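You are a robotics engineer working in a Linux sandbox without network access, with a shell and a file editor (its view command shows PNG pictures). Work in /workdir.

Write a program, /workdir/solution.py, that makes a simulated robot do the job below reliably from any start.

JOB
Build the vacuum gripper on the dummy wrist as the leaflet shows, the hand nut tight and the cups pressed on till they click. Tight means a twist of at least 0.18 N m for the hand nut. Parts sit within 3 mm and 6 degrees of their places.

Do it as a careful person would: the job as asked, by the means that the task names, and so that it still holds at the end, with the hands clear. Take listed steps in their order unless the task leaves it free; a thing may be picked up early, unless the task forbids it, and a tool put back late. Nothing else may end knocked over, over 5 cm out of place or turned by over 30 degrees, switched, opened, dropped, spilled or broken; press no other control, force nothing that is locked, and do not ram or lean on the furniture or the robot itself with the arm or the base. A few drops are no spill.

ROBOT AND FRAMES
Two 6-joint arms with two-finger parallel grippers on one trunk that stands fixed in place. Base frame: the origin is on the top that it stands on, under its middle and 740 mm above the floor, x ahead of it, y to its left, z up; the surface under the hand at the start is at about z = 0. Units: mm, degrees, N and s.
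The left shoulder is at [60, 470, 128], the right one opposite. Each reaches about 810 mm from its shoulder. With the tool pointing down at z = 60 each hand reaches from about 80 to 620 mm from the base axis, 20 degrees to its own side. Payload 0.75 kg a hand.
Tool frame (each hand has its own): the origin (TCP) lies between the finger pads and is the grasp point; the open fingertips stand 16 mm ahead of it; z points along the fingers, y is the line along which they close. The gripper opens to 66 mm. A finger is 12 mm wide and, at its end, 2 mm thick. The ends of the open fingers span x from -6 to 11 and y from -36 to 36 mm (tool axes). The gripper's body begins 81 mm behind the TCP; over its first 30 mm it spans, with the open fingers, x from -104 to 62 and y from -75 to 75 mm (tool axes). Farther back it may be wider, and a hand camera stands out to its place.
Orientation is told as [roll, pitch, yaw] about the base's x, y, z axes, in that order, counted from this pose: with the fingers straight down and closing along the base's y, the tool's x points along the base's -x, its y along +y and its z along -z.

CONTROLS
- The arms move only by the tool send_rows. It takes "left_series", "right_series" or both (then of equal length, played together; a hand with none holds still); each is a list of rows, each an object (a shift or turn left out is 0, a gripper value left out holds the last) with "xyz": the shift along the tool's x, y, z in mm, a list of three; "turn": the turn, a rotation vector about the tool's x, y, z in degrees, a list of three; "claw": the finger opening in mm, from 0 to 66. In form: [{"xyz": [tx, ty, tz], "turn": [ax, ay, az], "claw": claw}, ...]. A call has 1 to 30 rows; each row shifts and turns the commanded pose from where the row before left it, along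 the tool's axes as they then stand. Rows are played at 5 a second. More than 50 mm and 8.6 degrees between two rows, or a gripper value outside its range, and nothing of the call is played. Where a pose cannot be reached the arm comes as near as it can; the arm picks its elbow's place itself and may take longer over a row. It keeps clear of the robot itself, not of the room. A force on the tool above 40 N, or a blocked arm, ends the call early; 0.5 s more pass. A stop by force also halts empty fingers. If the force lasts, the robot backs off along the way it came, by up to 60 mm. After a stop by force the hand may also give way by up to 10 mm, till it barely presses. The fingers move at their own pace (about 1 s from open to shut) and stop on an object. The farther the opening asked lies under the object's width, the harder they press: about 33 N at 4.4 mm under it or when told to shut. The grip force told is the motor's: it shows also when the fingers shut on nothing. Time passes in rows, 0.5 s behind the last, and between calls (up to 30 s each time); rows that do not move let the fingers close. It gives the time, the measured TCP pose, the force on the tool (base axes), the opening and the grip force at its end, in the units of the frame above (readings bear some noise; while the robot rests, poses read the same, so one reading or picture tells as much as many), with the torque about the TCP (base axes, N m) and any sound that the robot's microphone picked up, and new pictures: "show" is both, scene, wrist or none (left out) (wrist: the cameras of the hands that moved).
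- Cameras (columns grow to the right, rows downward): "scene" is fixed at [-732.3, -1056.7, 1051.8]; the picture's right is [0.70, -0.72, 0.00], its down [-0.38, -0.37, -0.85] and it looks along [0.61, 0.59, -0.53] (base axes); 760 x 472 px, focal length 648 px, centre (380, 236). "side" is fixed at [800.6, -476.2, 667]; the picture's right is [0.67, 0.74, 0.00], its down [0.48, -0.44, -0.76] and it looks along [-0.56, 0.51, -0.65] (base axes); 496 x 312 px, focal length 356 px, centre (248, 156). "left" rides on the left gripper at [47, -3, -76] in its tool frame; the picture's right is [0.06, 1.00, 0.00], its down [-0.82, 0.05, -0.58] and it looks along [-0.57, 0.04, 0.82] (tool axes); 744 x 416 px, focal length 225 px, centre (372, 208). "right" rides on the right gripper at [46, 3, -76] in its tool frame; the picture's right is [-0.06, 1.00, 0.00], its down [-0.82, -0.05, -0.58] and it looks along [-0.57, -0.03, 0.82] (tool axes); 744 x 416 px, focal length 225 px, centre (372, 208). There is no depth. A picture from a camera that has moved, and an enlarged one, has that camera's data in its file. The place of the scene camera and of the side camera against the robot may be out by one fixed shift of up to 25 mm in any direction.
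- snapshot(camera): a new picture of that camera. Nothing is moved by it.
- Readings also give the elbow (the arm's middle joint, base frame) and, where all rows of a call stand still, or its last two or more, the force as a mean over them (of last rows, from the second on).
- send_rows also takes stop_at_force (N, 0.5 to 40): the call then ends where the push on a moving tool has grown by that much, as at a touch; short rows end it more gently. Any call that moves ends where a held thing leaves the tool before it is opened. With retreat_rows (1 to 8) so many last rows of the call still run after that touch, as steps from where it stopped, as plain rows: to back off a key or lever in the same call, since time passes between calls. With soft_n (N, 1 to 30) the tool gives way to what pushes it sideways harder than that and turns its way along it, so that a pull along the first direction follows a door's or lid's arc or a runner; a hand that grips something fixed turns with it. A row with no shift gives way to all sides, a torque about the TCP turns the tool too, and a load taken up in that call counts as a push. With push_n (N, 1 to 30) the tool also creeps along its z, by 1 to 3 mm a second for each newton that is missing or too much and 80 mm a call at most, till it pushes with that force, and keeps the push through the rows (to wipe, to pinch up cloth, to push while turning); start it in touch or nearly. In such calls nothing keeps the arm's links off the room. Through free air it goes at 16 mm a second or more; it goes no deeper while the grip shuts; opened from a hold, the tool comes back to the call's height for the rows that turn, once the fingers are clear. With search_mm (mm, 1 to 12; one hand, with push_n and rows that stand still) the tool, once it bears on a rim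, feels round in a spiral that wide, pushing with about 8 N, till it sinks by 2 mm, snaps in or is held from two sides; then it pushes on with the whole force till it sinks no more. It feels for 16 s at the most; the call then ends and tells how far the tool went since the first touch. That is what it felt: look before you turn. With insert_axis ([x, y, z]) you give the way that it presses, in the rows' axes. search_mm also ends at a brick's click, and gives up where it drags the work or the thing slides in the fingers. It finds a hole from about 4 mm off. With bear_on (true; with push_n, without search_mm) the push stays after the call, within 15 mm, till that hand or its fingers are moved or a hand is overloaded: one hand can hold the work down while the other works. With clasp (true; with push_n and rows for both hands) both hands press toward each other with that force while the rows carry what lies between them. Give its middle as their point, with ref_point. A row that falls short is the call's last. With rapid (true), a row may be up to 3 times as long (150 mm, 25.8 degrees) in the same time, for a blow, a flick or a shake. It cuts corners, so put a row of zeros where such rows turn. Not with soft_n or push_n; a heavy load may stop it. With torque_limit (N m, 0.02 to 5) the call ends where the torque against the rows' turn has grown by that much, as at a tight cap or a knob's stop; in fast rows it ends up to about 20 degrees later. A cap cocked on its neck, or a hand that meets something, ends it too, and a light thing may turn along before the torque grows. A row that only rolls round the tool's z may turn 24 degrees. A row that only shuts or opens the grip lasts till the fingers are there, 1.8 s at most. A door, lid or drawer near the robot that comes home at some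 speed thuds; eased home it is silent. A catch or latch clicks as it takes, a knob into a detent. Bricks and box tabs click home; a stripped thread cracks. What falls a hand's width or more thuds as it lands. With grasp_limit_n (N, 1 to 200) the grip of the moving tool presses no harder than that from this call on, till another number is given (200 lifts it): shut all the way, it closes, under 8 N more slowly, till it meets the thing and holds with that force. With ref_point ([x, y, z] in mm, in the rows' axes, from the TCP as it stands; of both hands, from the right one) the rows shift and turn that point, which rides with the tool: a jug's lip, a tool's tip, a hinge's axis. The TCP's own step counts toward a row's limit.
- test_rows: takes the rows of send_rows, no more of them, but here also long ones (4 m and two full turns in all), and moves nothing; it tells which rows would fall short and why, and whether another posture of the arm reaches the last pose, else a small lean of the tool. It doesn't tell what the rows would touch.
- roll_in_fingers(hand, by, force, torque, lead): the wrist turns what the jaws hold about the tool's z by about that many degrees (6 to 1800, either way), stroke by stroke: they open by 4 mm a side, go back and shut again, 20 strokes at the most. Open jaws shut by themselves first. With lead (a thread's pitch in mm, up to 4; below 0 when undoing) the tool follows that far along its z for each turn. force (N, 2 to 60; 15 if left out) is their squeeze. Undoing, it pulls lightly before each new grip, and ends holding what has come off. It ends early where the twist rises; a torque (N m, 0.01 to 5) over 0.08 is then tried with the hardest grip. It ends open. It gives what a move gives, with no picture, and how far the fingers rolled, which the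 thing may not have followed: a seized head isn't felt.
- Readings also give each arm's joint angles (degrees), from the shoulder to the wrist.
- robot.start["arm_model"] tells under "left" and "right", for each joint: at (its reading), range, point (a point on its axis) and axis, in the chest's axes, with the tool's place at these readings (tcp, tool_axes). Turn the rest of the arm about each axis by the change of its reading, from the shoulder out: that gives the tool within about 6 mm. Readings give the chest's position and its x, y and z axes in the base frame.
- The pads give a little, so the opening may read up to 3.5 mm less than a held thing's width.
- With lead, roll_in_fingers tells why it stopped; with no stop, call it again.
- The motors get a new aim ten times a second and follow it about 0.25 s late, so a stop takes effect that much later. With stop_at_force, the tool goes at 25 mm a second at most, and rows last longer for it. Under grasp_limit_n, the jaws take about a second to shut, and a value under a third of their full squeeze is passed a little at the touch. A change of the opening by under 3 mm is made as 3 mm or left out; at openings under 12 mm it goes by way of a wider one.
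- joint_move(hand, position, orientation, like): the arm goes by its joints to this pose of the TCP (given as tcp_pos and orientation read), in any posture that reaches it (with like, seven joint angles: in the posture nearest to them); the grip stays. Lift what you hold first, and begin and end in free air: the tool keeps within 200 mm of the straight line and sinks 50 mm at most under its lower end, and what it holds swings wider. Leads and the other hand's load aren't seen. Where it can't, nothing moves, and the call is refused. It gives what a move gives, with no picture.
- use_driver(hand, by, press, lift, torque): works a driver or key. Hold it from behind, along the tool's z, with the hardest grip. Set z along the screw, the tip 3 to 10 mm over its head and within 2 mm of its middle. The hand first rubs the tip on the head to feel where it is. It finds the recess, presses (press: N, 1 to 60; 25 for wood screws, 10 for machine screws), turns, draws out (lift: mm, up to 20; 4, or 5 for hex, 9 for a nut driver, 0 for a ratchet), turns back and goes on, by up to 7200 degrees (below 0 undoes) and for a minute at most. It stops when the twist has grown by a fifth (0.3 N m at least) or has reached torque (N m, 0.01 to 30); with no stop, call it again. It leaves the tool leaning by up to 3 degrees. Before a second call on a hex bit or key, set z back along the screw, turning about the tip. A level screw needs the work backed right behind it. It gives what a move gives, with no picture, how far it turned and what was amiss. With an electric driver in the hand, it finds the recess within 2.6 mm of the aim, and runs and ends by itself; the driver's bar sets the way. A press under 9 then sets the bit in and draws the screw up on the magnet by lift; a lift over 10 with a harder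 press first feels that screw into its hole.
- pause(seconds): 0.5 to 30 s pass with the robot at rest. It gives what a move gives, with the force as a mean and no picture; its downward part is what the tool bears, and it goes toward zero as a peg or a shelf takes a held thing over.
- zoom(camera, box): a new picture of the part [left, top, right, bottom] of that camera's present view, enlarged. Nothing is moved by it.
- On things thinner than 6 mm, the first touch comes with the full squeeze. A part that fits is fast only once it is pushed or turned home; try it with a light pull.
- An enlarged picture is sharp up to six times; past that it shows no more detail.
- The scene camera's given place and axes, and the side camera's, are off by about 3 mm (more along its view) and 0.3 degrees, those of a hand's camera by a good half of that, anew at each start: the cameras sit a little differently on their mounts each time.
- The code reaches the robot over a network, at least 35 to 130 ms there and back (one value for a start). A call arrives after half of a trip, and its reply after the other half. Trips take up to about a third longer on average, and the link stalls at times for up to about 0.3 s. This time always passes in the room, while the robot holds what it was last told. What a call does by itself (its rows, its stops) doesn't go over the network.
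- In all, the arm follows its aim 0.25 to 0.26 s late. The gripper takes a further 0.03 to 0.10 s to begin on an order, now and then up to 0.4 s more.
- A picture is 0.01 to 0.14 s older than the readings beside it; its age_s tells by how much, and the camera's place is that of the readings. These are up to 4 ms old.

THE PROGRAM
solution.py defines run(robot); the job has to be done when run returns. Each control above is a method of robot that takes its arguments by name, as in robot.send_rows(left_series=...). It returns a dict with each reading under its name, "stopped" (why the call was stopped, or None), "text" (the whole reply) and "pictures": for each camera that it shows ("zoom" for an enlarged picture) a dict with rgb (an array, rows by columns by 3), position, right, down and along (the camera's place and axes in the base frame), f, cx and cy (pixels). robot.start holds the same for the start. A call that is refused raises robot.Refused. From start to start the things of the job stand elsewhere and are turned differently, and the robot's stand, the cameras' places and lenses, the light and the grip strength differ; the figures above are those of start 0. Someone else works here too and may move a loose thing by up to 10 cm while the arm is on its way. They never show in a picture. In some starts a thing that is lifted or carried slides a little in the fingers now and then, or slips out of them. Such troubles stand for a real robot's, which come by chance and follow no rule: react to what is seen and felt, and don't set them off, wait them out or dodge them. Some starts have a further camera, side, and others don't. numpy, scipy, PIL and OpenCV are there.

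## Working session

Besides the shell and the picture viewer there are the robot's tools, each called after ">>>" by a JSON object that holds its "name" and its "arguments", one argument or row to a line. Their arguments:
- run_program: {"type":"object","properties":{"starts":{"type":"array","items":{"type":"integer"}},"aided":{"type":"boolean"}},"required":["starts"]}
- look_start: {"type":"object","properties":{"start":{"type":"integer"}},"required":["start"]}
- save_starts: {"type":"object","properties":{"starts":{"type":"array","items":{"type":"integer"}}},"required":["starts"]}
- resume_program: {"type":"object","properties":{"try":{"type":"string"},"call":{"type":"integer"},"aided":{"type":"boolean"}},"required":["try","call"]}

Start 0 reads:
time: 0.0
left_tcp_pos: [316.3, 157.4, 254.0]
left_orientation: [0.6, 0.5, -0.2]
left_contact_force: [-0.1, -0.4, 0.5]
left_ft_torque: [0.01, 0.01, 0.0]
left_finger_gap: 66.1
left_finger_force: 0.2
left_joint angles: [50.7, 9.8, 0.0, 72.5, 0.0, 98.5, 50.4]
left_elbow: [128.9, 384.9, 414.0]
right_tcp_pos: [274.2, -91.5, 276.9]
right_orientation: [-0.7, 0.5, 0.3]
right_contact_force: [0.3, 0.6, 0.0]
right_ft_torque: [0.03, -0.02, -0.02]
right_finger_gap: 66.1
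right_finger_force: 0.1
right_joint angles: [60.5, 17.9, 0.0, 56.4, 0.1, 106.6, 60.1]
right_elbow: [134.0, -339.9, 395.1]
chest position: [-0.0, -0.1, 128.2]
chest axes: [[1.0, 0.0004, 0.0], [-0.0004, 1.0, 0.0], [0.0, 0.0, 1.0]]
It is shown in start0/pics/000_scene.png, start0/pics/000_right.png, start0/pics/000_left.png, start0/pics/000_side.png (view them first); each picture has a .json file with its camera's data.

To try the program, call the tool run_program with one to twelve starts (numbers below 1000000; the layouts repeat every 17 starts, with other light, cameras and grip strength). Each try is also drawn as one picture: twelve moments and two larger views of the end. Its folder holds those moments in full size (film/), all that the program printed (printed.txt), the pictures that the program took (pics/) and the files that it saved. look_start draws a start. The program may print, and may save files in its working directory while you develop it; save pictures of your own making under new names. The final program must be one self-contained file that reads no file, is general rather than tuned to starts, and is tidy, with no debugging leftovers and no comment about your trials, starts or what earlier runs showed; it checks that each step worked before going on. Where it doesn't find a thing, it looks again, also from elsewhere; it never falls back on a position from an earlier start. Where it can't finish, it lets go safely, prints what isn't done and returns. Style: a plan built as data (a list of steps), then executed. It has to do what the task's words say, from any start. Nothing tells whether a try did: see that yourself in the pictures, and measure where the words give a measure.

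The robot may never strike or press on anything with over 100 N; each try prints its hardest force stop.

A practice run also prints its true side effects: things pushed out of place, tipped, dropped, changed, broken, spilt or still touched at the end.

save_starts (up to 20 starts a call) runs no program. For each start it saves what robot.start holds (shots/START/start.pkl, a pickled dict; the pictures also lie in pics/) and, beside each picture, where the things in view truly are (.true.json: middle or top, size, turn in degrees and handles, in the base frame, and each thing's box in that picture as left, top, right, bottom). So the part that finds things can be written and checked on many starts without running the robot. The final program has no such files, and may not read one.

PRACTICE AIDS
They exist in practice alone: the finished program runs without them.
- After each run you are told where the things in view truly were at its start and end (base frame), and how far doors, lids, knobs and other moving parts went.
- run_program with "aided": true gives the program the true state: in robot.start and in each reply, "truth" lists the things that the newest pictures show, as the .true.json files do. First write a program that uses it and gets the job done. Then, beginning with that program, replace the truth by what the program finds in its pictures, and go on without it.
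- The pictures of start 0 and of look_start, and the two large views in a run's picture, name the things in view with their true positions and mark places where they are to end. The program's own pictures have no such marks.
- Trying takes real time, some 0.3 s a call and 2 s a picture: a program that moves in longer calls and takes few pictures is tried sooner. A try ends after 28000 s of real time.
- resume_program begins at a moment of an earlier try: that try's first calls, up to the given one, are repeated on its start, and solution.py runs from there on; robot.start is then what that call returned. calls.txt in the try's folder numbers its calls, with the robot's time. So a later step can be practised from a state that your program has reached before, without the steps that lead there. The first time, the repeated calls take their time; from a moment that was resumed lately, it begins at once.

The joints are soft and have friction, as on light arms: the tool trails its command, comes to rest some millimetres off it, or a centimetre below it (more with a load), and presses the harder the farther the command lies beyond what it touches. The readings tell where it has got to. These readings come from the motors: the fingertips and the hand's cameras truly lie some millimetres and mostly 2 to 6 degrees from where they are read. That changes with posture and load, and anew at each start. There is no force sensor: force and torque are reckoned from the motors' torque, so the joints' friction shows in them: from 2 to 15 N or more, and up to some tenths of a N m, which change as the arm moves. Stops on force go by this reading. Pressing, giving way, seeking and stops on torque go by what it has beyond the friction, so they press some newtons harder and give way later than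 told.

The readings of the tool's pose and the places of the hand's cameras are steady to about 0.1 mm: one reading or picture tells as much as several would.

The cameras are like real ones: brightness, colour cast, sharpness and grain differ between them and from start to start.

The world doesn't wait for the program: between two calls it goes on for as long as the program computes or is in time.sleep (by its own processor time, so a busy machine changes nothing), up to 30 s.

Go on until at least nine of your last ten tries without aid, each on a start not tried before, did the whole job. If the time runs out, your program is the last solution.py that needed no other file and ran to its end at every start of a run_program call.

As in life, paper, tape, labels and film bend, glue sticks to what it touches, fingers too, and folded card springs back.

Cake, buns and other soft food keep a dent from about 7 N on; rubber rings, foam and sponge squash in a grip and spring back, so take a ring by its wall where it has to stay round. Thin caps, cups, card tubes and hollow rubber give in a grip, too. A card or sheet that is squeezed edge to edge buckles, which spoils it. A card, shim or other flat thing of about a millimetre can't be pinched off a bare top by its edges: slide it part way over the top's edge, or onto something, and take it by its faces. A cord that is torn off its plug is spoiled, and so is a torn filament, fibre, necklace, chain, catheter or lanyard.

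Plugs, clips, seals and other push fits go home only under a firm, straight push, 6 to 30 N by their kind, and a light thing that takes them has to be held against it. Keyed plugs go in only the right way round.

```bash
cd /workdir; ls -laR . | head -50; cat start0/pics/*.json; nproc; free -g; python3 -V; pip list 2>/dev/null
```

```text
.:
total 16
drwxr-xr-x  4 agent agent 4096 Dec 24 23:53 .
drwxr-xr-x 22 root  root  4096 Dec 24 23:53 ..
drwxr-xr-x  2 agent agent 4096 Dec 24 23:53 pics
drwxr-xr-x  3 agent agent 4096 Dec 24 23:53 start0

./pics:
total 8
drwxr-xr-x 2 agent agent 4096 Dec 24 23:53 .
drwxr-xr-x 4 agent agent 4096 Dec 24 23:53 ..

./start0:
total 12
drwxr-xr-x 3 agent agent 4096 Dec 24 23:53 .
drwxr-xr-x 4 agent agent 4096 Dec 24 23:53 ..
drwxr-xr-x 2 agent agent 4096 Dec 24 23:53 pics

./start0/pics:
total 1584
drwxr-xr-x 2 agent agent   4096 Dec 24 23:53 .
drwxr-xr-x 3 agent agent   4096 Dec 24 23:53 ..
-rw-r--r-- 1 agent agent    195 Jan  1  1970 000_left.json
-rw-r--r-- 1 agent agent 382788 Jan  1  1970 000_left.png
-rw-r--r-- 1 agent agent    196 Jan  1  1970 000_right.json
-rw-r--r-- 1 agent agent 385879 Jan  1  1970 000_right.png
-rw-r--r-- 1 agent agent    198 Jan  1  1970 000_scene.json
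-rw-r--r-- 1 agent agent 596077 Jan  1  1970 000_scene.png
-rw-r--r-- 1 agent agent    195 Jan  1  1970 000_side.json
-rw-r--r-- 1 agent agent 221489 Jan  1  1970 000_side.png
{"position": [270.8, 153.4, 331.3], "right": [-0.0572, 0.9983, 0.0116], "down": [0.8214, 0.0405, 0.5689], "along": [0.5675, 0.0422, -0.8223], "f": 225.2, "cx": 372.0, "cy": 208.0, "age_s": 0.043}{"position": [228.9, -87.8, 353.2], "right": [0.0535, 0.9985, -0.0124], "down": [0.8215, -0.037, 0.5691], "along": [0.5678, -0.0407, -0.8222], "f": 225.2, "cx": 372.0, "cy": 208.0, "age_s": 0.053}{"position": [-732.3, -1056.7, 1051.8], "right": [0.6987, -0.7154, 0.0], "down": [-0.3787, -0.3699, -0.8484], "along": [0.607, 0.5928, -0.5294], "f": 648.4, "cx": 380.0, "cy": 236.0, "age_s": 0.087}{"position": [800.6, -476.2, 667.0], "right": [0.6707, 0.7417, 0.0], "down": [0.4826, -0.4364, -0.7594], "along": [-0.5633, 0.5093, -0.6506], "f": 355.9, "cx": 248.0, "cy": 156.0, "age_s": 0.114}2
               total        used        free      shared  buff/cache   available
Mem:               3           0           3           0           0           3
Swap:              0           0           0
Python 3.13.15
```

View /workdir/start0/pics/000_scene.png

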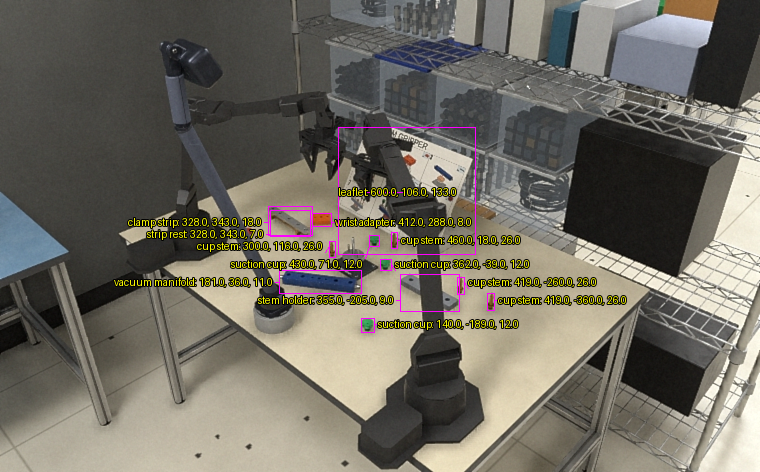

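View /workdir/start0/pics/000_right.png

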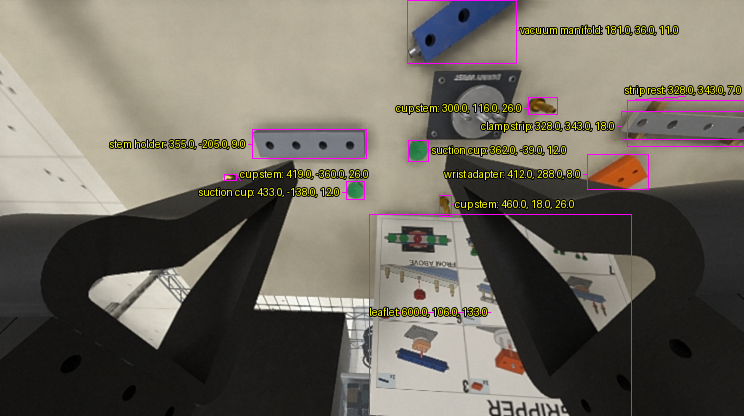

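View /workdir/start0/pics/000_left.png

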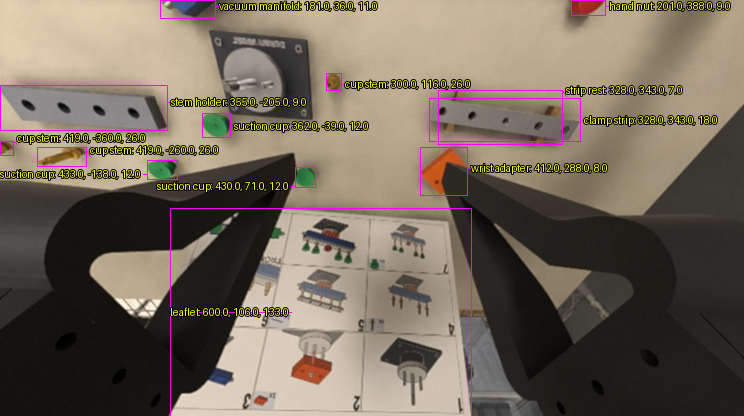

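View /workdir/start0/pics/000_side.png

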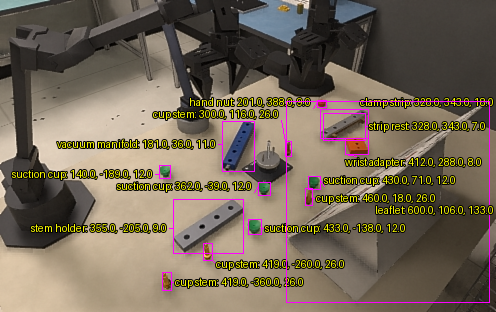

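>>> {"name": "save_starts", "arguments": {
  "starts": [0,1,2,3,4,5,6,7,8,9,10,11,12,13,14,15,16]
}}

```text
shots/0: start.pkl, pics/000_scene.true.json, pics/000_right.true.json, pics/000_left.true.json, pics/000_side.true.json
shots/1: start.pkl, pics/000_scene.true.json, pics/000_right.true.json, pics/000_left.true.json, pics/000_side.true.json
shots/2: start.pkl, pics/000_scene.true.json, pics/000_right.true.json, pics/000_left.true.json, pics/000_side.true.json
shots/3: start.pkl, pics/000_scene.true.json, pics/000_right.true.json, pics/000_left.true.json, pics/000_side.true.json
shots/4: start.pkl, pics/000_scene.true.json, pics/000_right.true.json, pics/000_left.true.json, pics/000_side.true.json
shots/5: start.pkl, pics/000_scene.true.json, pics/000_right.true.json, pics/000_left.true.json, pics/000_side.true.json
shots/6: start.pkl, pics/000_scene.true.json, pics/000_right.true.json, pics/000_left.true.json, pics/000_side.true.json
shots/7: start.pkl, pics/000_scene.true.json, pics/000_right.true.json, pics/000_left.true.json, pics/000_side.true.json
shots/8: start.pkl, pics/000_scene.true.json, pics/000_right.true.json, pics/000_left.true.json, pics/000_side.true.json
shots/9: start.pkl, pics/000_scene.true.json, pics/000_right.true.json, pics/000_left.true.json, pics/000_side.true.json
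shots/10: start.pkl, pics/000_scene.true.json, pics/000_right.true.json, pics/000_left.true.json, pics/000_side.true.json
shots/11: start.pkl, pics/000_scene.true.json, pics/000_right.true.json, pics/000_left.true.json, pics/000_side.true.json
shots/12: start.pkl, pics/000_scene.true.json, pics/000_right.true.json, pics/000_left.true.json, pics/000_side.true.json
shots/13: start.pkl, pics/000_scene.true.json, pics/000_right.true.json, pics/000_left.true.json, pics/000_side.true.json
shots/14: start.pkl, pics/000_scene.true.json, pics/000_right.true.json, pics/000_left.true.json, pics/000_side.true.json
shots/15: start.pkl, pics/000_scene.true.json, pics/000_right.true.json, pics/000_left.true.json, pics/000_side.true.json
shots/16: start.pkl, pics/000_scene.true.json, pics/000_right.true.json, pics/000_left.true.json, pics/000_side.true.json
```

```bash
cd /workdir; ls -R shots | head -40; python3 -c "
import numpy, scipy, cv2, PIL; print(numpy.__version__, scipy.__version__, cv2.__version__, PIL.__version__)"; python3 -c "import matplotlib; print(matplotlib.__version__)"; which gcc g++ cc
```

```text
shots:
0
1
10
11
12
13
14
15
16
2
3
4
5
6
7
8
9

shots/0:
pics
start.pkl

shots/0/pics:
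000_left.json
000_left.png
000_left.true.json
000_right.json
000_right.png
000_right.true.json
000_scene.json
000_scene.png
000_scene.true.json
000_side.json
000_side.png
000_side.true.json

shots/1:
pics
start.pkl
2.3.5 1.16.1 4.12.0 12.3.0Traceback (most recent call last):
  File "<string>", line 1, in <module>
    import matplotlib; print(matplotlib.__version__)
    ^^^^^^^^^^^^^^^^^
ModuleNotFoundError: No module named 'matplotlib'
which: no gcc in (/usr/local/sbin:/usr/local/bin:/usr/sbin:/usr/bin:/sbin:/bin)
which: no g++ in (/usr/local/sbin:/usr/local/bin:/usr/sbin:/usr/bin:/sbin:/bin)
which: no cc in (/usr/local/sbin:/usr/local/bin:/usr/sbin:/usr/bin:/sbin:/bin)
```

```bash
cd /workdir; python3 -c "
import pickle, json
s=pickle.load(open('shots/0/start.pkl','rb'))
for k,v in s.items():
    if k=='pictures':
        for c,p in v.items(): print(c,{a:(b if a!='rgb' else b.shape) for a,b in p.items()})
    else: print(k, ':', v)
"; cat shots/0/pics/000_scene.true.json; echo; cat shots/0/pics/000_side.true.json; echo;  cat shots/0/pics/000_left.true.json
```

```text
stopped : None
text : time: 0.0
left_tcp_pos: [316.3, 157.4, 254.0]
left_orientation: [0.6, 0.5, -0.2]
left_contact_force: [-0.1, -0.4, 0.5]
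left_ft_torque: [0.01, 0.01, 0.0]
left_finger_gap: 66.1
left_finger_force: 0.2
left_joint angles: [50.7, 9.8, 0.0, 72.5, 0.0, 98.5, 50.4]
left_elbow: [128.9, 384.9, 414.0]
right_tcp_pos: [274.2, -91.5, 276.9]
right_orientation: [-0.7, 0.5, 0.3]
right_contact_force: [0.3, 0.6, 0.0]
right_ft_torque: [0.03, -0.02, -0.02]
right_finger_gap: 66.1
right_finger_force: 0.1
right_joint angles: [60.5, 17.9, 0.0, 56.4, 0.1, 106.6, 60.1]
right_elbow: [134.0, -339.9, 395.1]
chest position: [-0.0, -0.1, 128.2]
chest axes: [[1.0, 0.0004, 0.0], [-0.0004, 1.0, 0.0], [0.0, 0.0, 1.0]]
time : 0.0
left_tcp_pos : [316.3, 157.4, 254.0]
left_orientation : [0.6, 0.5, -0.2]
left_contact_force : [-0.1, -0.4, 0.5]
left_ft_torque : [0.01, 0.01, 0.0]
left_finger_gap : 66.1
left_finger_force : 0.2
left_joint angles : [50.7, 9.8, 0.0, 72.5, 0.0, 98.5, 50.4]
left_elbow : [128.9, 384.9, 414.0]
right_tcp_pos : [274.2, -91.5, 276.9]
right_orientation : [-0.7, 0.5, 0.3]
right_contact_force : [0.3, 0.6, 0.0]
right_ft_torque : [0.03, -0.02, -0.02]
right_finger_gap : 66.1
right_finger_force : 0.1
right_joint angles : [60.5, 17.9, 0.0, 56.4, 0.1, 106.6, 60.1]
right_elbow : [134.0, -339.9, 395.1]
chest position : [-0.0, -0.1, 128.2]
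chest axes : [[1.0, 0.0004, 0.0], [-0.0004, 1.0, 0.0], [0.0, 0.0, 1.0]]
scene {'position': array([ -732.3, -1056.7,  1051.8]), 'right': array([ 0.6987, -0.7154,  0.    ]), 'down': array([-0.3787, -0.3699, -0.8484]), 'along': array([ 0.607 ,  0.5928, -0.5294]), 'f': 648.4, 'cx': 380.0, 'cy': 236.0, 'age_s': 0.087, 'rgb': (472, 760, 3)}
right {'position': array([228.9, -87.8, 353.2]), 'right': array([ 0.0535,  0.9985, -0.0124]), 'down': array([ 0.8215, -0.037 ,  0.5691]), 'along': array([ 0.5678, -0.0407, -0.8222]), 'f': 225.2, 'cx': 372.0, 'cy': 208.0, 'age_s': 0.053, 'rgb': (416, 744, 3)}
left {'position': array([270.8, 153.4, 331.3]), 'right': array([-0.0572,  0.9983,  0.0116]), 'down': array([0.8214, 0.0405, 0.5689]), 'along': array([ 0.5675,  0.0422, -0.8223]), 'f': 225.2, 'cx': 372.0, 'cy': 208.0, 'age_s': 0.043, 'rgb': (416, 744, 3)}
side {'position': array([ 800.6, -476.2,  667. ]), 'right': array([0.6707, 0.7417, 0.    ]), 'down': array([ 0.4826, -0.4364, -0.7594]), 'along': array([-0.5633,  0.5093, -0.6506]), 'f': 355.9, 'cx': 248.0, 'cy': 156.0, 'age_s': 0.114, 'rgb': (312, 496, 3)}
arm_model : {'left': {'at': [50.67, 9.8, 0.0, 72.47, -0.01, 98.53, 50.43], 'range': [[-175.0, 175.0], [-104.0, 70.0], [0.0, 0.0], [2.0, 178.0], [-175.0, 175.0], [-105.0, 126.0], [-175.0, 175.0]], 'point': [[60.0, 470.0, -48.0], [60.0, 470.0, 0.0], [60.0, 470.0, 0.0], [129.6, 385.1, 285.5], [255.2, 231.8, 312.4], [318.0, 155.2, 325.9], [317.1, 156.3, 221.1]], 'axis': [[0.0, 0.0, -1.0], [0.7735, 0.6338, 0.0], [0.0, 0.0, 0.0], [0.7735, 0.6338, 0.0], [-0.6281, 0.7664, -0.1344], [0.7735, 0.6339, 0.0002], [0.0088, -0.011, 0.9999]], 'slides': [False, False, False, False, False, False, False], 'tcp': [316.3, 157.4, 126.1], 'tool_axes': [[-1.0, 0.0033, 0.008], [0.0033, 0.9999, 0.011], [-0.008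, 0.011, -0.9999]]}, 'right': {'at': [60.46, 17.91, 0.0, 56.39, 0.1, 106.56, 60.14], 'range': [[-175.0, 175.0], [-104.0, 70.0], [0.0, 0.0], [2.0, 178.0], [-175.0, 175.0], [-105.0, 126.0], [-175.0, 175.0]], 'point': [[60.0, -470.0, -48.0], [60.0, -470.0, 0.0], [60.0, -470.0, 0.0], [133.4, -340.5, 267.2], [228.3, -172.9, 321.3], [275.8, -89.2, 348.4], [274.9, -90.5, 243.6]], 'axis': [[0.0, 0.0, 1.0], [-0.87, 0.493, 0.0], [0.0, 0.0, 0.0], [-0.87, 0.493, 0.0], [0.4746, 0.8376, 0.2706], [-0.8702, 0.4926, 0.0016], [-0.0088, -0.0123, -0.9999]], 'slides': [False, False, False, False, False, False, False], 'tcp': [274.1, -91.6, 148.7], 'tool_axes': [[-1.0, -0.0053, 0.0081], [-0.0054, 0.9999, -0.0122], [-0.008, -0.0123, -0.9999]]}}
{"time_s": 0.0, "things": [{"name": "wrist adapter", "centre": [412.0, 288.0, 8.0], "size": [58.0, 50.0, 16.0], "yaw": 140.0, "tilt": 0, "foot_top_z": [0.0, 16.0], "box": [312, 213, 331, 226]}, {"name": "vacuum manifold", "centre": [181.0, 36.0, 11.0], "size": [224.0, 36.0, 22.0], "yaw": -58.0, "tilt": 0, "foot_top_z": [0.0, 22.0], "box": [279, 270, 361, 293]}, {"name": "cup stem", "centre": [300.0, 116.0, 26.0], "size": [18.0, 18.0, 51.0], "yaw": 91.0, "tilt": 0, "foot_top_z": [0.0, 51.0], "box": [329, 241, 335, 257]}, {"name": "cup stem", "centre": [419.0, -260.0, 26.0], "size": [18.0, 18.0, 51.0], "yaw": 11.0, "tilt": 0, "foot_top_z": [0.0, 51.0], "box": [457, 277, 464, 294]}, {"name": "cup stem", "centre": [460.0, 18.0, 26.0], "size": [18.0, 18.0, 51.0], "yaw": 150.0, "tilt": 0, "foot_top_z": [0.0, 51.0], "box": [391, 232, 397, 248]}, {"name": "cup stem", "centre": [419.0, -360.0, 26.0], "size": [18.0, 18.0, 51.0], "yaw": 84.0, "tilt": 0, "foot_top_z": [0.0, 51.0], "box": [487, 293, 494, 310]}, {"name": "clamp strip", "centre": [328.0, 343.0, 18.0],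 "size": [200.0, 26.0, 8.0], "yaw": -94.0, "tilt": 0, "foot_top_z": [14.0, 22.0], "box": [268, 206, 312, 235]}, {"name": "hand nut", "centre": [201.0, 388.0, 9.0], "size": [28.0, 28.0, 18.0], "yaw": -151.0, "tilt": 0, "foot_top_z": [0.0, 18.0]}, {"name": "suction cup", "centre": [430.0, 71.0, 12.0], "size": [30.0, 30.0, 24.0], "yaw": 102.0, "tilt": 0, "foot_top_z": [0.0, 24.0], "box": [369, 235, 379, 246]}, {"name": "suction cup", "centre": [140.0, -189.0, 12.0], "size": [30.0, 30.0, 24.0], "yaw": -1.0, "tilt": 0, "foot_top_z": [0.0, 24.0], "box": [361, 318, 374, 332]}, {"name": "suction cup", "centre": [362.0, -39.0, 12.0], "size": [30.0, 30.0, 24.0], "yaw": -64.0, "tilt": 0, "foot_top_z": [0.0, 24.0], "box": [380, 259, 391, 270]}, {"name": "suction cup", "centre": [433.0, -138.0, 12.0], "size": [30.0, 30.0, 24.0], "yaw": -120.0, "tilt": 0, "foot_top_z": [0.0, 24.0]}, {"name": "stem holder", "centre": [355.0, -205.0, 9.0], "size": [170.0, 40.0, 17.0], "yaw": -90.0, "tilt": 0, "foot_top_z": [0.0, 17.0], "box": [400, 274, 459, 311]}, {"name": "strip rest", "centre": [328.0, 343.0, 7.0], "size": [170.0, 50.0, 14.0], "yaw": -94.0, "tilt": 0, "foot_top_z": [0.0, 14.0], "box": [270, 210, 310, 236]}, {"name": "leaflet", "centre": [600.0, 106.0, 133.0], "size": [420.0, 193.0, 265.0], "yaw": -92.0, "tilt": 0, "foot_top_z": [0.0, 265.0], "box": [338, 127, 475, 254]}]}
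{"time_s": 0.0, "things": [{"name": "wrist adapter", "centre": [412.0, 288.0, 8.0], "size": [58.0, 50.0, 16.0], "yaw": 140.0, "tilt": 0, "foot_top_z": [0.0, 16.0], "box": [345, 138, 368, 154]}, {"name": "vacuum manifold", "centre": [181.0, 36.0, 11.0], "size": [224.0, 36.0, 22.0], "yaw": -58.0, "tilt": 0, "foot_top_z": [0.0, 22.0], "box": [222, 121, 254, 171]}, {"name": "cup stem", "centre": [300.0, 116.0, 26.0], "size": [18.0, 18.0, 51.0], "yaw": 91.0, "tilt": 0, "foot_top_z": [0.0, 51.0], "box": [285, 141, 291, 156]}, {"name": "cup stem", "centre": [419.0, -260.0, 26.0], "size": [18.0, 18.0, 51.0], "yaw": 11.0, "tilt": 0, "foot_top_z": [0.0, 51.0], "box": [203, 243, 212, 260]}, {"name": "cup stem", "centre": [460.0, 18.0, 26.0], "size": [18.0, 18.0, 51.0], "yaw": 150.0, "tilt": 0, "foot_top_z": [0.0, 51.0], "box": [305, 188, 312, 205]}, {"name": "cup stem", "centre": [419.0, -360.0, 26.0], "size": [18.0, 18.0, 51.0], "yaw": 84.0, "tilt": 0, "foot_top_z": [0.0, 51.0], "box": [162, 272, 171, 290]}, {"name": "clamp strip", "centre": [328.0, 343.0, 18.0], "size": [200.0, 26.0, 8.0], "yaw": -94.0, "tilt": 0, "foot_top_z": [14.0, 22.0], "box": [320, 109, 368, 138]}, {"name": "hand nut", "centre": [201.0, 388.0, 9.0], "size": [28.0, 28.0, 18.0], "yaw": -151.0, "tilt": 0, "foot_top_z": [0.0, 18.0], "box": [317, 100, 326, 107]}, {"name": "suction cup", "centre": [430.0, 71.0, 12.0], "size": [30.0, 30.0, 24.0], "yaw": 102.0, "tilt": 0, "foot_top_z": [0.0, 24.0], "box": [308, 176, 320, 189]}, {"name": "suction cup", "centre": [140.0, -189.0, 12.0], "size": [30.0, 30.0, 24.0], "yaw": -1.0, "tilt": 0, "foot_top_z": [0.0, 24.0], "box": [159, 165, 170, 178]}, {"name": "suction cup", "centre": [362.0, -39.0, 12.0], "size": [30.0, 30.0, 24.0], "yaw": -64.0, "tilt": 0, "foot_top_z": [0.0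, 24.0], "box": [258, 182, 270, 195]}, {"name": "suction cup", "centre": [433.0, -138.0, 12.0], "size": [30.0, 30.0, 24.0], "yaw": -120.0, "tilt": 0, "foot_top_z": [0.0, 24.0], "box": [248, 219, 261, 234]}, {"name": "stem holder", "centre": [355.0, -205.0, 9.0], "size": [170.0, 40.0, 17.0], "yaw": -90.0, "tilt": 0, "foot_top_z": [0.0, 17.0], "box": [173, 199, 243, 253]}, {"name": "strip rest", "centre": [328.0, 343.0, 7.0], "size": [170.0, 50.0, 14.0], "yaw": -94.0, "tilt": 0, "foot_top_z": [0.0, 14.0], "box": [323, 113, 365, 140]}, {"name": "leaflet", "centre": [600.0, 106.0, 133.0], "size": [420.0, 193.0, 265.0], "yaw": -92.0, "tilt": 0, "foot_top_z": [0.0, 265.0], "box": [286, 101, 489, 302]}]}
{"time_s": 0.0, "things": [{"name": "wrist adapter", "centre": [412.0, 288.0, 8.0], "size": [58.0, 50.0, 16.0], "yaw": 140.0, "tilt": 0, "foot_top_z": [0.0, 16.0], "box": [420, 147, 467, 195]}, {"name": "vacuum manifold", "centre": [181.0, 36.0, 11.0], "size": [224.0, 36.0, 22.0], "yaw": -58.0, "tilt": 0, "foot_top_z": [0.0, 22.0], "box": [160, 0, 215, 18]}, {"name": "cup stem", "centre": [300.0, 116.0, 26.0], "size": [18.0, 18.0, 51.0], "yaw": 91.0, "tilt": 0, "foot_top_z": [0.0, 51.0], "box": [326, 73, 341, 90]}, {"name": "cup stem", "centre": [419.0, -260.0, 26.0], "size": [18.0, 18.0, 51.0], "yaw": 11.0, "tilt": 0, "foot_top_z": [0.0, 51.0], "box": [37, 147, 86, 166]}, {"name": "cup stem", "centre": [460.0, 18.0, 26.0], "size": [18.0, 18.0, 51.0], "yaw": 150.0, "tilt": 0, "foot_top_z": [0.0, 51.0]}, {"name": "cup stem", "centre": [419.0, -360.0, 26.0], "size": [18.0, 18.0, 51.0], "yaw": 84.0, "tilt": 0, "foot_top_z": [0.0, 51.0], "box": [0, 141, 13, 155]}, {"name": "clamp strip", "centre": [328.0, 343.0, 18.0], "size": [200.0, 26.0, 8.0], "yaw": -94.0, "tilt": 0, "foot_top_z":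 [14.0, 22.0], "box": [429, 98, 580, 141]}, {"name": "hand nut", "centre": [201.0, 388.0, 9.0], "size": [28.0, 28.0, 18.0], "yaw": -151.0, "tilt": 0, "foot_top_z": [0.0, 18.0], "box": [571, 0, 605, 15]}, {"name": "suction cup", "centre": [430.0, 71.0, 12.0], "size": [30.0, 30.0, 24.0], "yaw": 102.0, "tilt": 0, "foot_top_z": [0.0, 24.0], "box": [295, 167, 315, 187]}, {"name": "suction cup", "centre": [140.0, -189.0, 12.0], "size": [30.0, 30.0, 24.0], "yaw": -1.0, "tilt": 0, "foot_top_z": [0.0, 24.0]}, {"name": "suction cup", "centre": [362.0, -39.0, 12.0], "size": [30.0, 30.0, 24.0], "yaw": -64.0, "tilt": 0, "foot_top_z": [0.0, 24.0], "box": [202, 113, 230, 137]}, {"name": "suction cup", "centre": [433.0, -138.0, 12.0], "size": [30.0, 30.0, 24.0], "yaw": -120.0, "tilt": 0, "foot_top_z": [0.0, 24.0], "box": [147, 160, 177, 179]}, {"name": "stem holder", "centre": [355.0, -205.0, 9.0], "size": [170.0, 40.0, 17.0], "yaw": -90.0, "tilt": 0, "foot_top_z": [0.0, 17.0], "box": [0, 85, 167, 130]}, {"name": "strip rest", "centre": [328.0, 343.0, 7.0], "size": [170.0, 50.0, 14.0], "yaw": -94.0, "tilt": 0, "foot_top_z": [0.0, 14.0], "box": [438, 90, 562, 144]}, {"name": "leaflet", "centre": [600.0, 106.0, 133.0], "size": [420.0, 193.0, 265.0], "yaw": -92.0, "tilt": 0, "foot_top_z": [0.0, 265.0], "box": [170, 208, 471, 416]}]}
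```

```bash
cd /workdir; python3 -c "
import pickle, json, numpy as np, cv2
for cam in ['scene','side']:
  ims=[]
  for i in range(17):
    s=pickle.load(open(f'shots/{i}/start.pkl','rb'))
    p=s['pictures'].get(cam)
    if p is None: continue
    print(i,cam,p['rgb'].shape,p['position'],p['along'],p['f'], s['pictures']['left']['rgb'].shape, s['pictures']['left']['f'],s['pictures']['right']['f'])
    im=cv2.resize(p['rgb'],(640,400)); cv2.putText(im,str(i),(10,30),0,1,(255,255,0),2); ims.append(im)
  while len(ims)%9: ims.append(np.zeros_like(ims[0]))
  for k in range(0,len(ims),9):
    cv2.imwrite(f'pics/{cam}_{k}.png',np.vstack([np.hstack(ims[k+r*3:k+r*3+3]) for r in range(3)])[:,:,::-1])
"
```

```text
0 scene (472, 760, 3) [ -732.3 -1056.7  1051.8] [ 0.607   0.5928 -0.5294] 648.4 (416, 744, 3) 225.2 225.2
1 scene (472, 760, 3) [-134.6  782.5 1083.2] [ 0.2883 -0.5953 -0.75  ] 648.4 (416, 744, 3) 225.2 225.2
2 scene (472, 760, 3) [749.2 164.4 831.3] [-0.5951 -0.269  -0.7573] 559.8 (416, 744, 3) 225.2 225.2
3 scene (472, 760, 3) [ 967.7 -264.4  704. ] [-0.7731  0.1474 -0.6169] 620.3 (416, 744, 3) 225.2 225.2
4 scene (472, 760, 3) [-194.4  525.4  810.5] [ 0.3788 -0.5784 -0.7225] 531.2 (416, 744, 3) 225.2 225.2
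5 scene (472, 760, 3) [ 651.3 -669.   629. ] [-0.4814  0.6161 -0.6234] 518.6 (416, 744, 3) 225.2 225.2
6 scene (472, 760, 3) [-180.8  695.3  719.2] [ 0.4761 -0.6535 -0.5884] 634.4 (416, 744, 3) 225.2 225.2
7 scene (472, 760, 3) [-570.6 -607.1  998.1] [ 0.5852  0.4422 -0.6797] 648.4 (416, 744, 3) 225.2 225.2
8 scene (472, 760, 3) [907.  161.5 809.2] [-0.6726 -0.2052 -0.711 ] 610.1 (416, 744, 3) 225.2 225.2
9 scene (472, 760, 3) [-662.2 -811.1 1383.4] [ 0.5045  0.4758 -0.7205] 648.4 (416, 744, 3) 225.2 225.2
10 scene (472, 760, 3) [-456.1 -910.3  903.7] [ 0.4436  0.6777 -0.5864] 648.4 (416, 744, 3) 225.2 225.2
11 scene (472, 760, 3) [-310.2  816.6  968.1] [ 0.358  -0.6569 -0.6636] 648.4 (416, 744, 3) 225.2 225.2
12 scene (472, 760, 3) [ 868.6 -356.1  696.8] [-0.649   0.3558 -0.6725] 521.8 (416, 744, 3) 225.2 225.2
13 scene (472, 760, 3) [-131.1  548.3  760.2] [ 0.3883 -0.5919 -0.7063] 598.5 (416, 744, 3) 225.2 225.2
14 scene (472, 760, 3) [-337.6 -475.9 1196.8] [ 0.4136  0.4083 -0.8138] 646.3 (416, 744, 3) 225.2 225.2
15 scene (472, 760, 3) [-502.2  759.2 1454.7] [ 0.3683 -0.4702 -0.802 ] 648.4 (416, 744, 3) 225.2 225.2
16 scene (472, 760, 3) [-228.5 -502.   918.5] [ 0.3482  0.5539 -0.7563] 536.6 (416, 744, 3) 225.2 225.2
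0 side (312, 496, 3) [ 800.6 -476.2  667. ] [-0.5633  0.5093 -0.6506] 355.9 (416, 744, 3) 225.2 225.2
1 side (312, 496, 3) [-176.4 -426.5  829. ] [ 0.4057  0.4337 -0.8045] 352.6 (416, 744, 3) 225.2 225.2
2 side (312, 496, 3) [-309.4 -685.9  514.1] [ 0.5683  0.7035 -0.4267] 420.0 (416, 744, 3) 225.2 225.2
3 side (312, 496, 3) [-371.9  726.7  897.6] [ 0.4669 -0.6127 -0.6376] 428.6 (416, 744, 3) 225.2 225.2
4 side (312, 496, 3) [-371.2  783.5 1533.1] [ 0.3075 -0.4702 -0.8273] 428.6 (416, 744, 3) 225.2 225.2
5 side (312, 496, 3) [    8.7 -1061.5   802.1] [ 0.1994  0.8004 -0.5653] 428.6 (416, 744, 3) 225.2 225.2
6 side (312, 496, 3) [ 826.5 -525.5  705.6] [-0.5886  0.5054 -0.6309] 393.2 (416, 744, 3) 225.2 225.2
7 side (312, 496, 3) [-485.8  907.6 1398.5] [ 0.4194 -0.518  -0.7455] 428.6 (416, 744, 3) 225.2 225.2
8 side (312, 496, 3) [-223.6  533.6  809.1] [ 0.4722 -0.5191 -0.7124] 346.0 (416, 744, 3) 225.2 225.2
9 side (312, 496, 3) [-111.1  292.2 1383.6] [ 0.2443 -0.1772 -0.9534] 416.1 (416, 744, 3) 225.2 225.2
10 side (312, 496, 3) [ 905.3 -185.5  710.5] [-0.7592  0.1714 -0.6279] 397.3 (416, 744, 3) 225.2 225.2
11 side (312, 496, 3) [-454.1 -863.2 1530.3] [ 0.3481  0.4659 -0.8135] 428.6 (416, 744, 3) 225.2 225.2
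12 side (312, 496, 3) [-91.9 528.5 796.1] [ 0.3834 -0.5193 -0.7637] 365.8 (416, 744, 3) 225.2 225.2
13 side (312, 496, 3) [655.1 551.4 759.5] [-0.3698 -0.5716 -0.7325] 306.2 (416, 744, 3) 225.2 225.2
14 side (312, 496, 3) [-54.1 582.7 870. ] [ 0.3355 -0.5654 -0.7535] 371.1 (416, 744, 3) 225.2 225.2
15 side (312, 496, 3) [ 805.9 -307.1  725.7] [-0.6623  0.297  -0.6879] 364.6 (416, 744, 3) 225.2 225.2
16 side (312, 496, 3) [-328.   746.5 1180.5] [ 0.3631 -0.5467 -0.7546] 418.7 (416, 744, 3) 225.2 225.2
```

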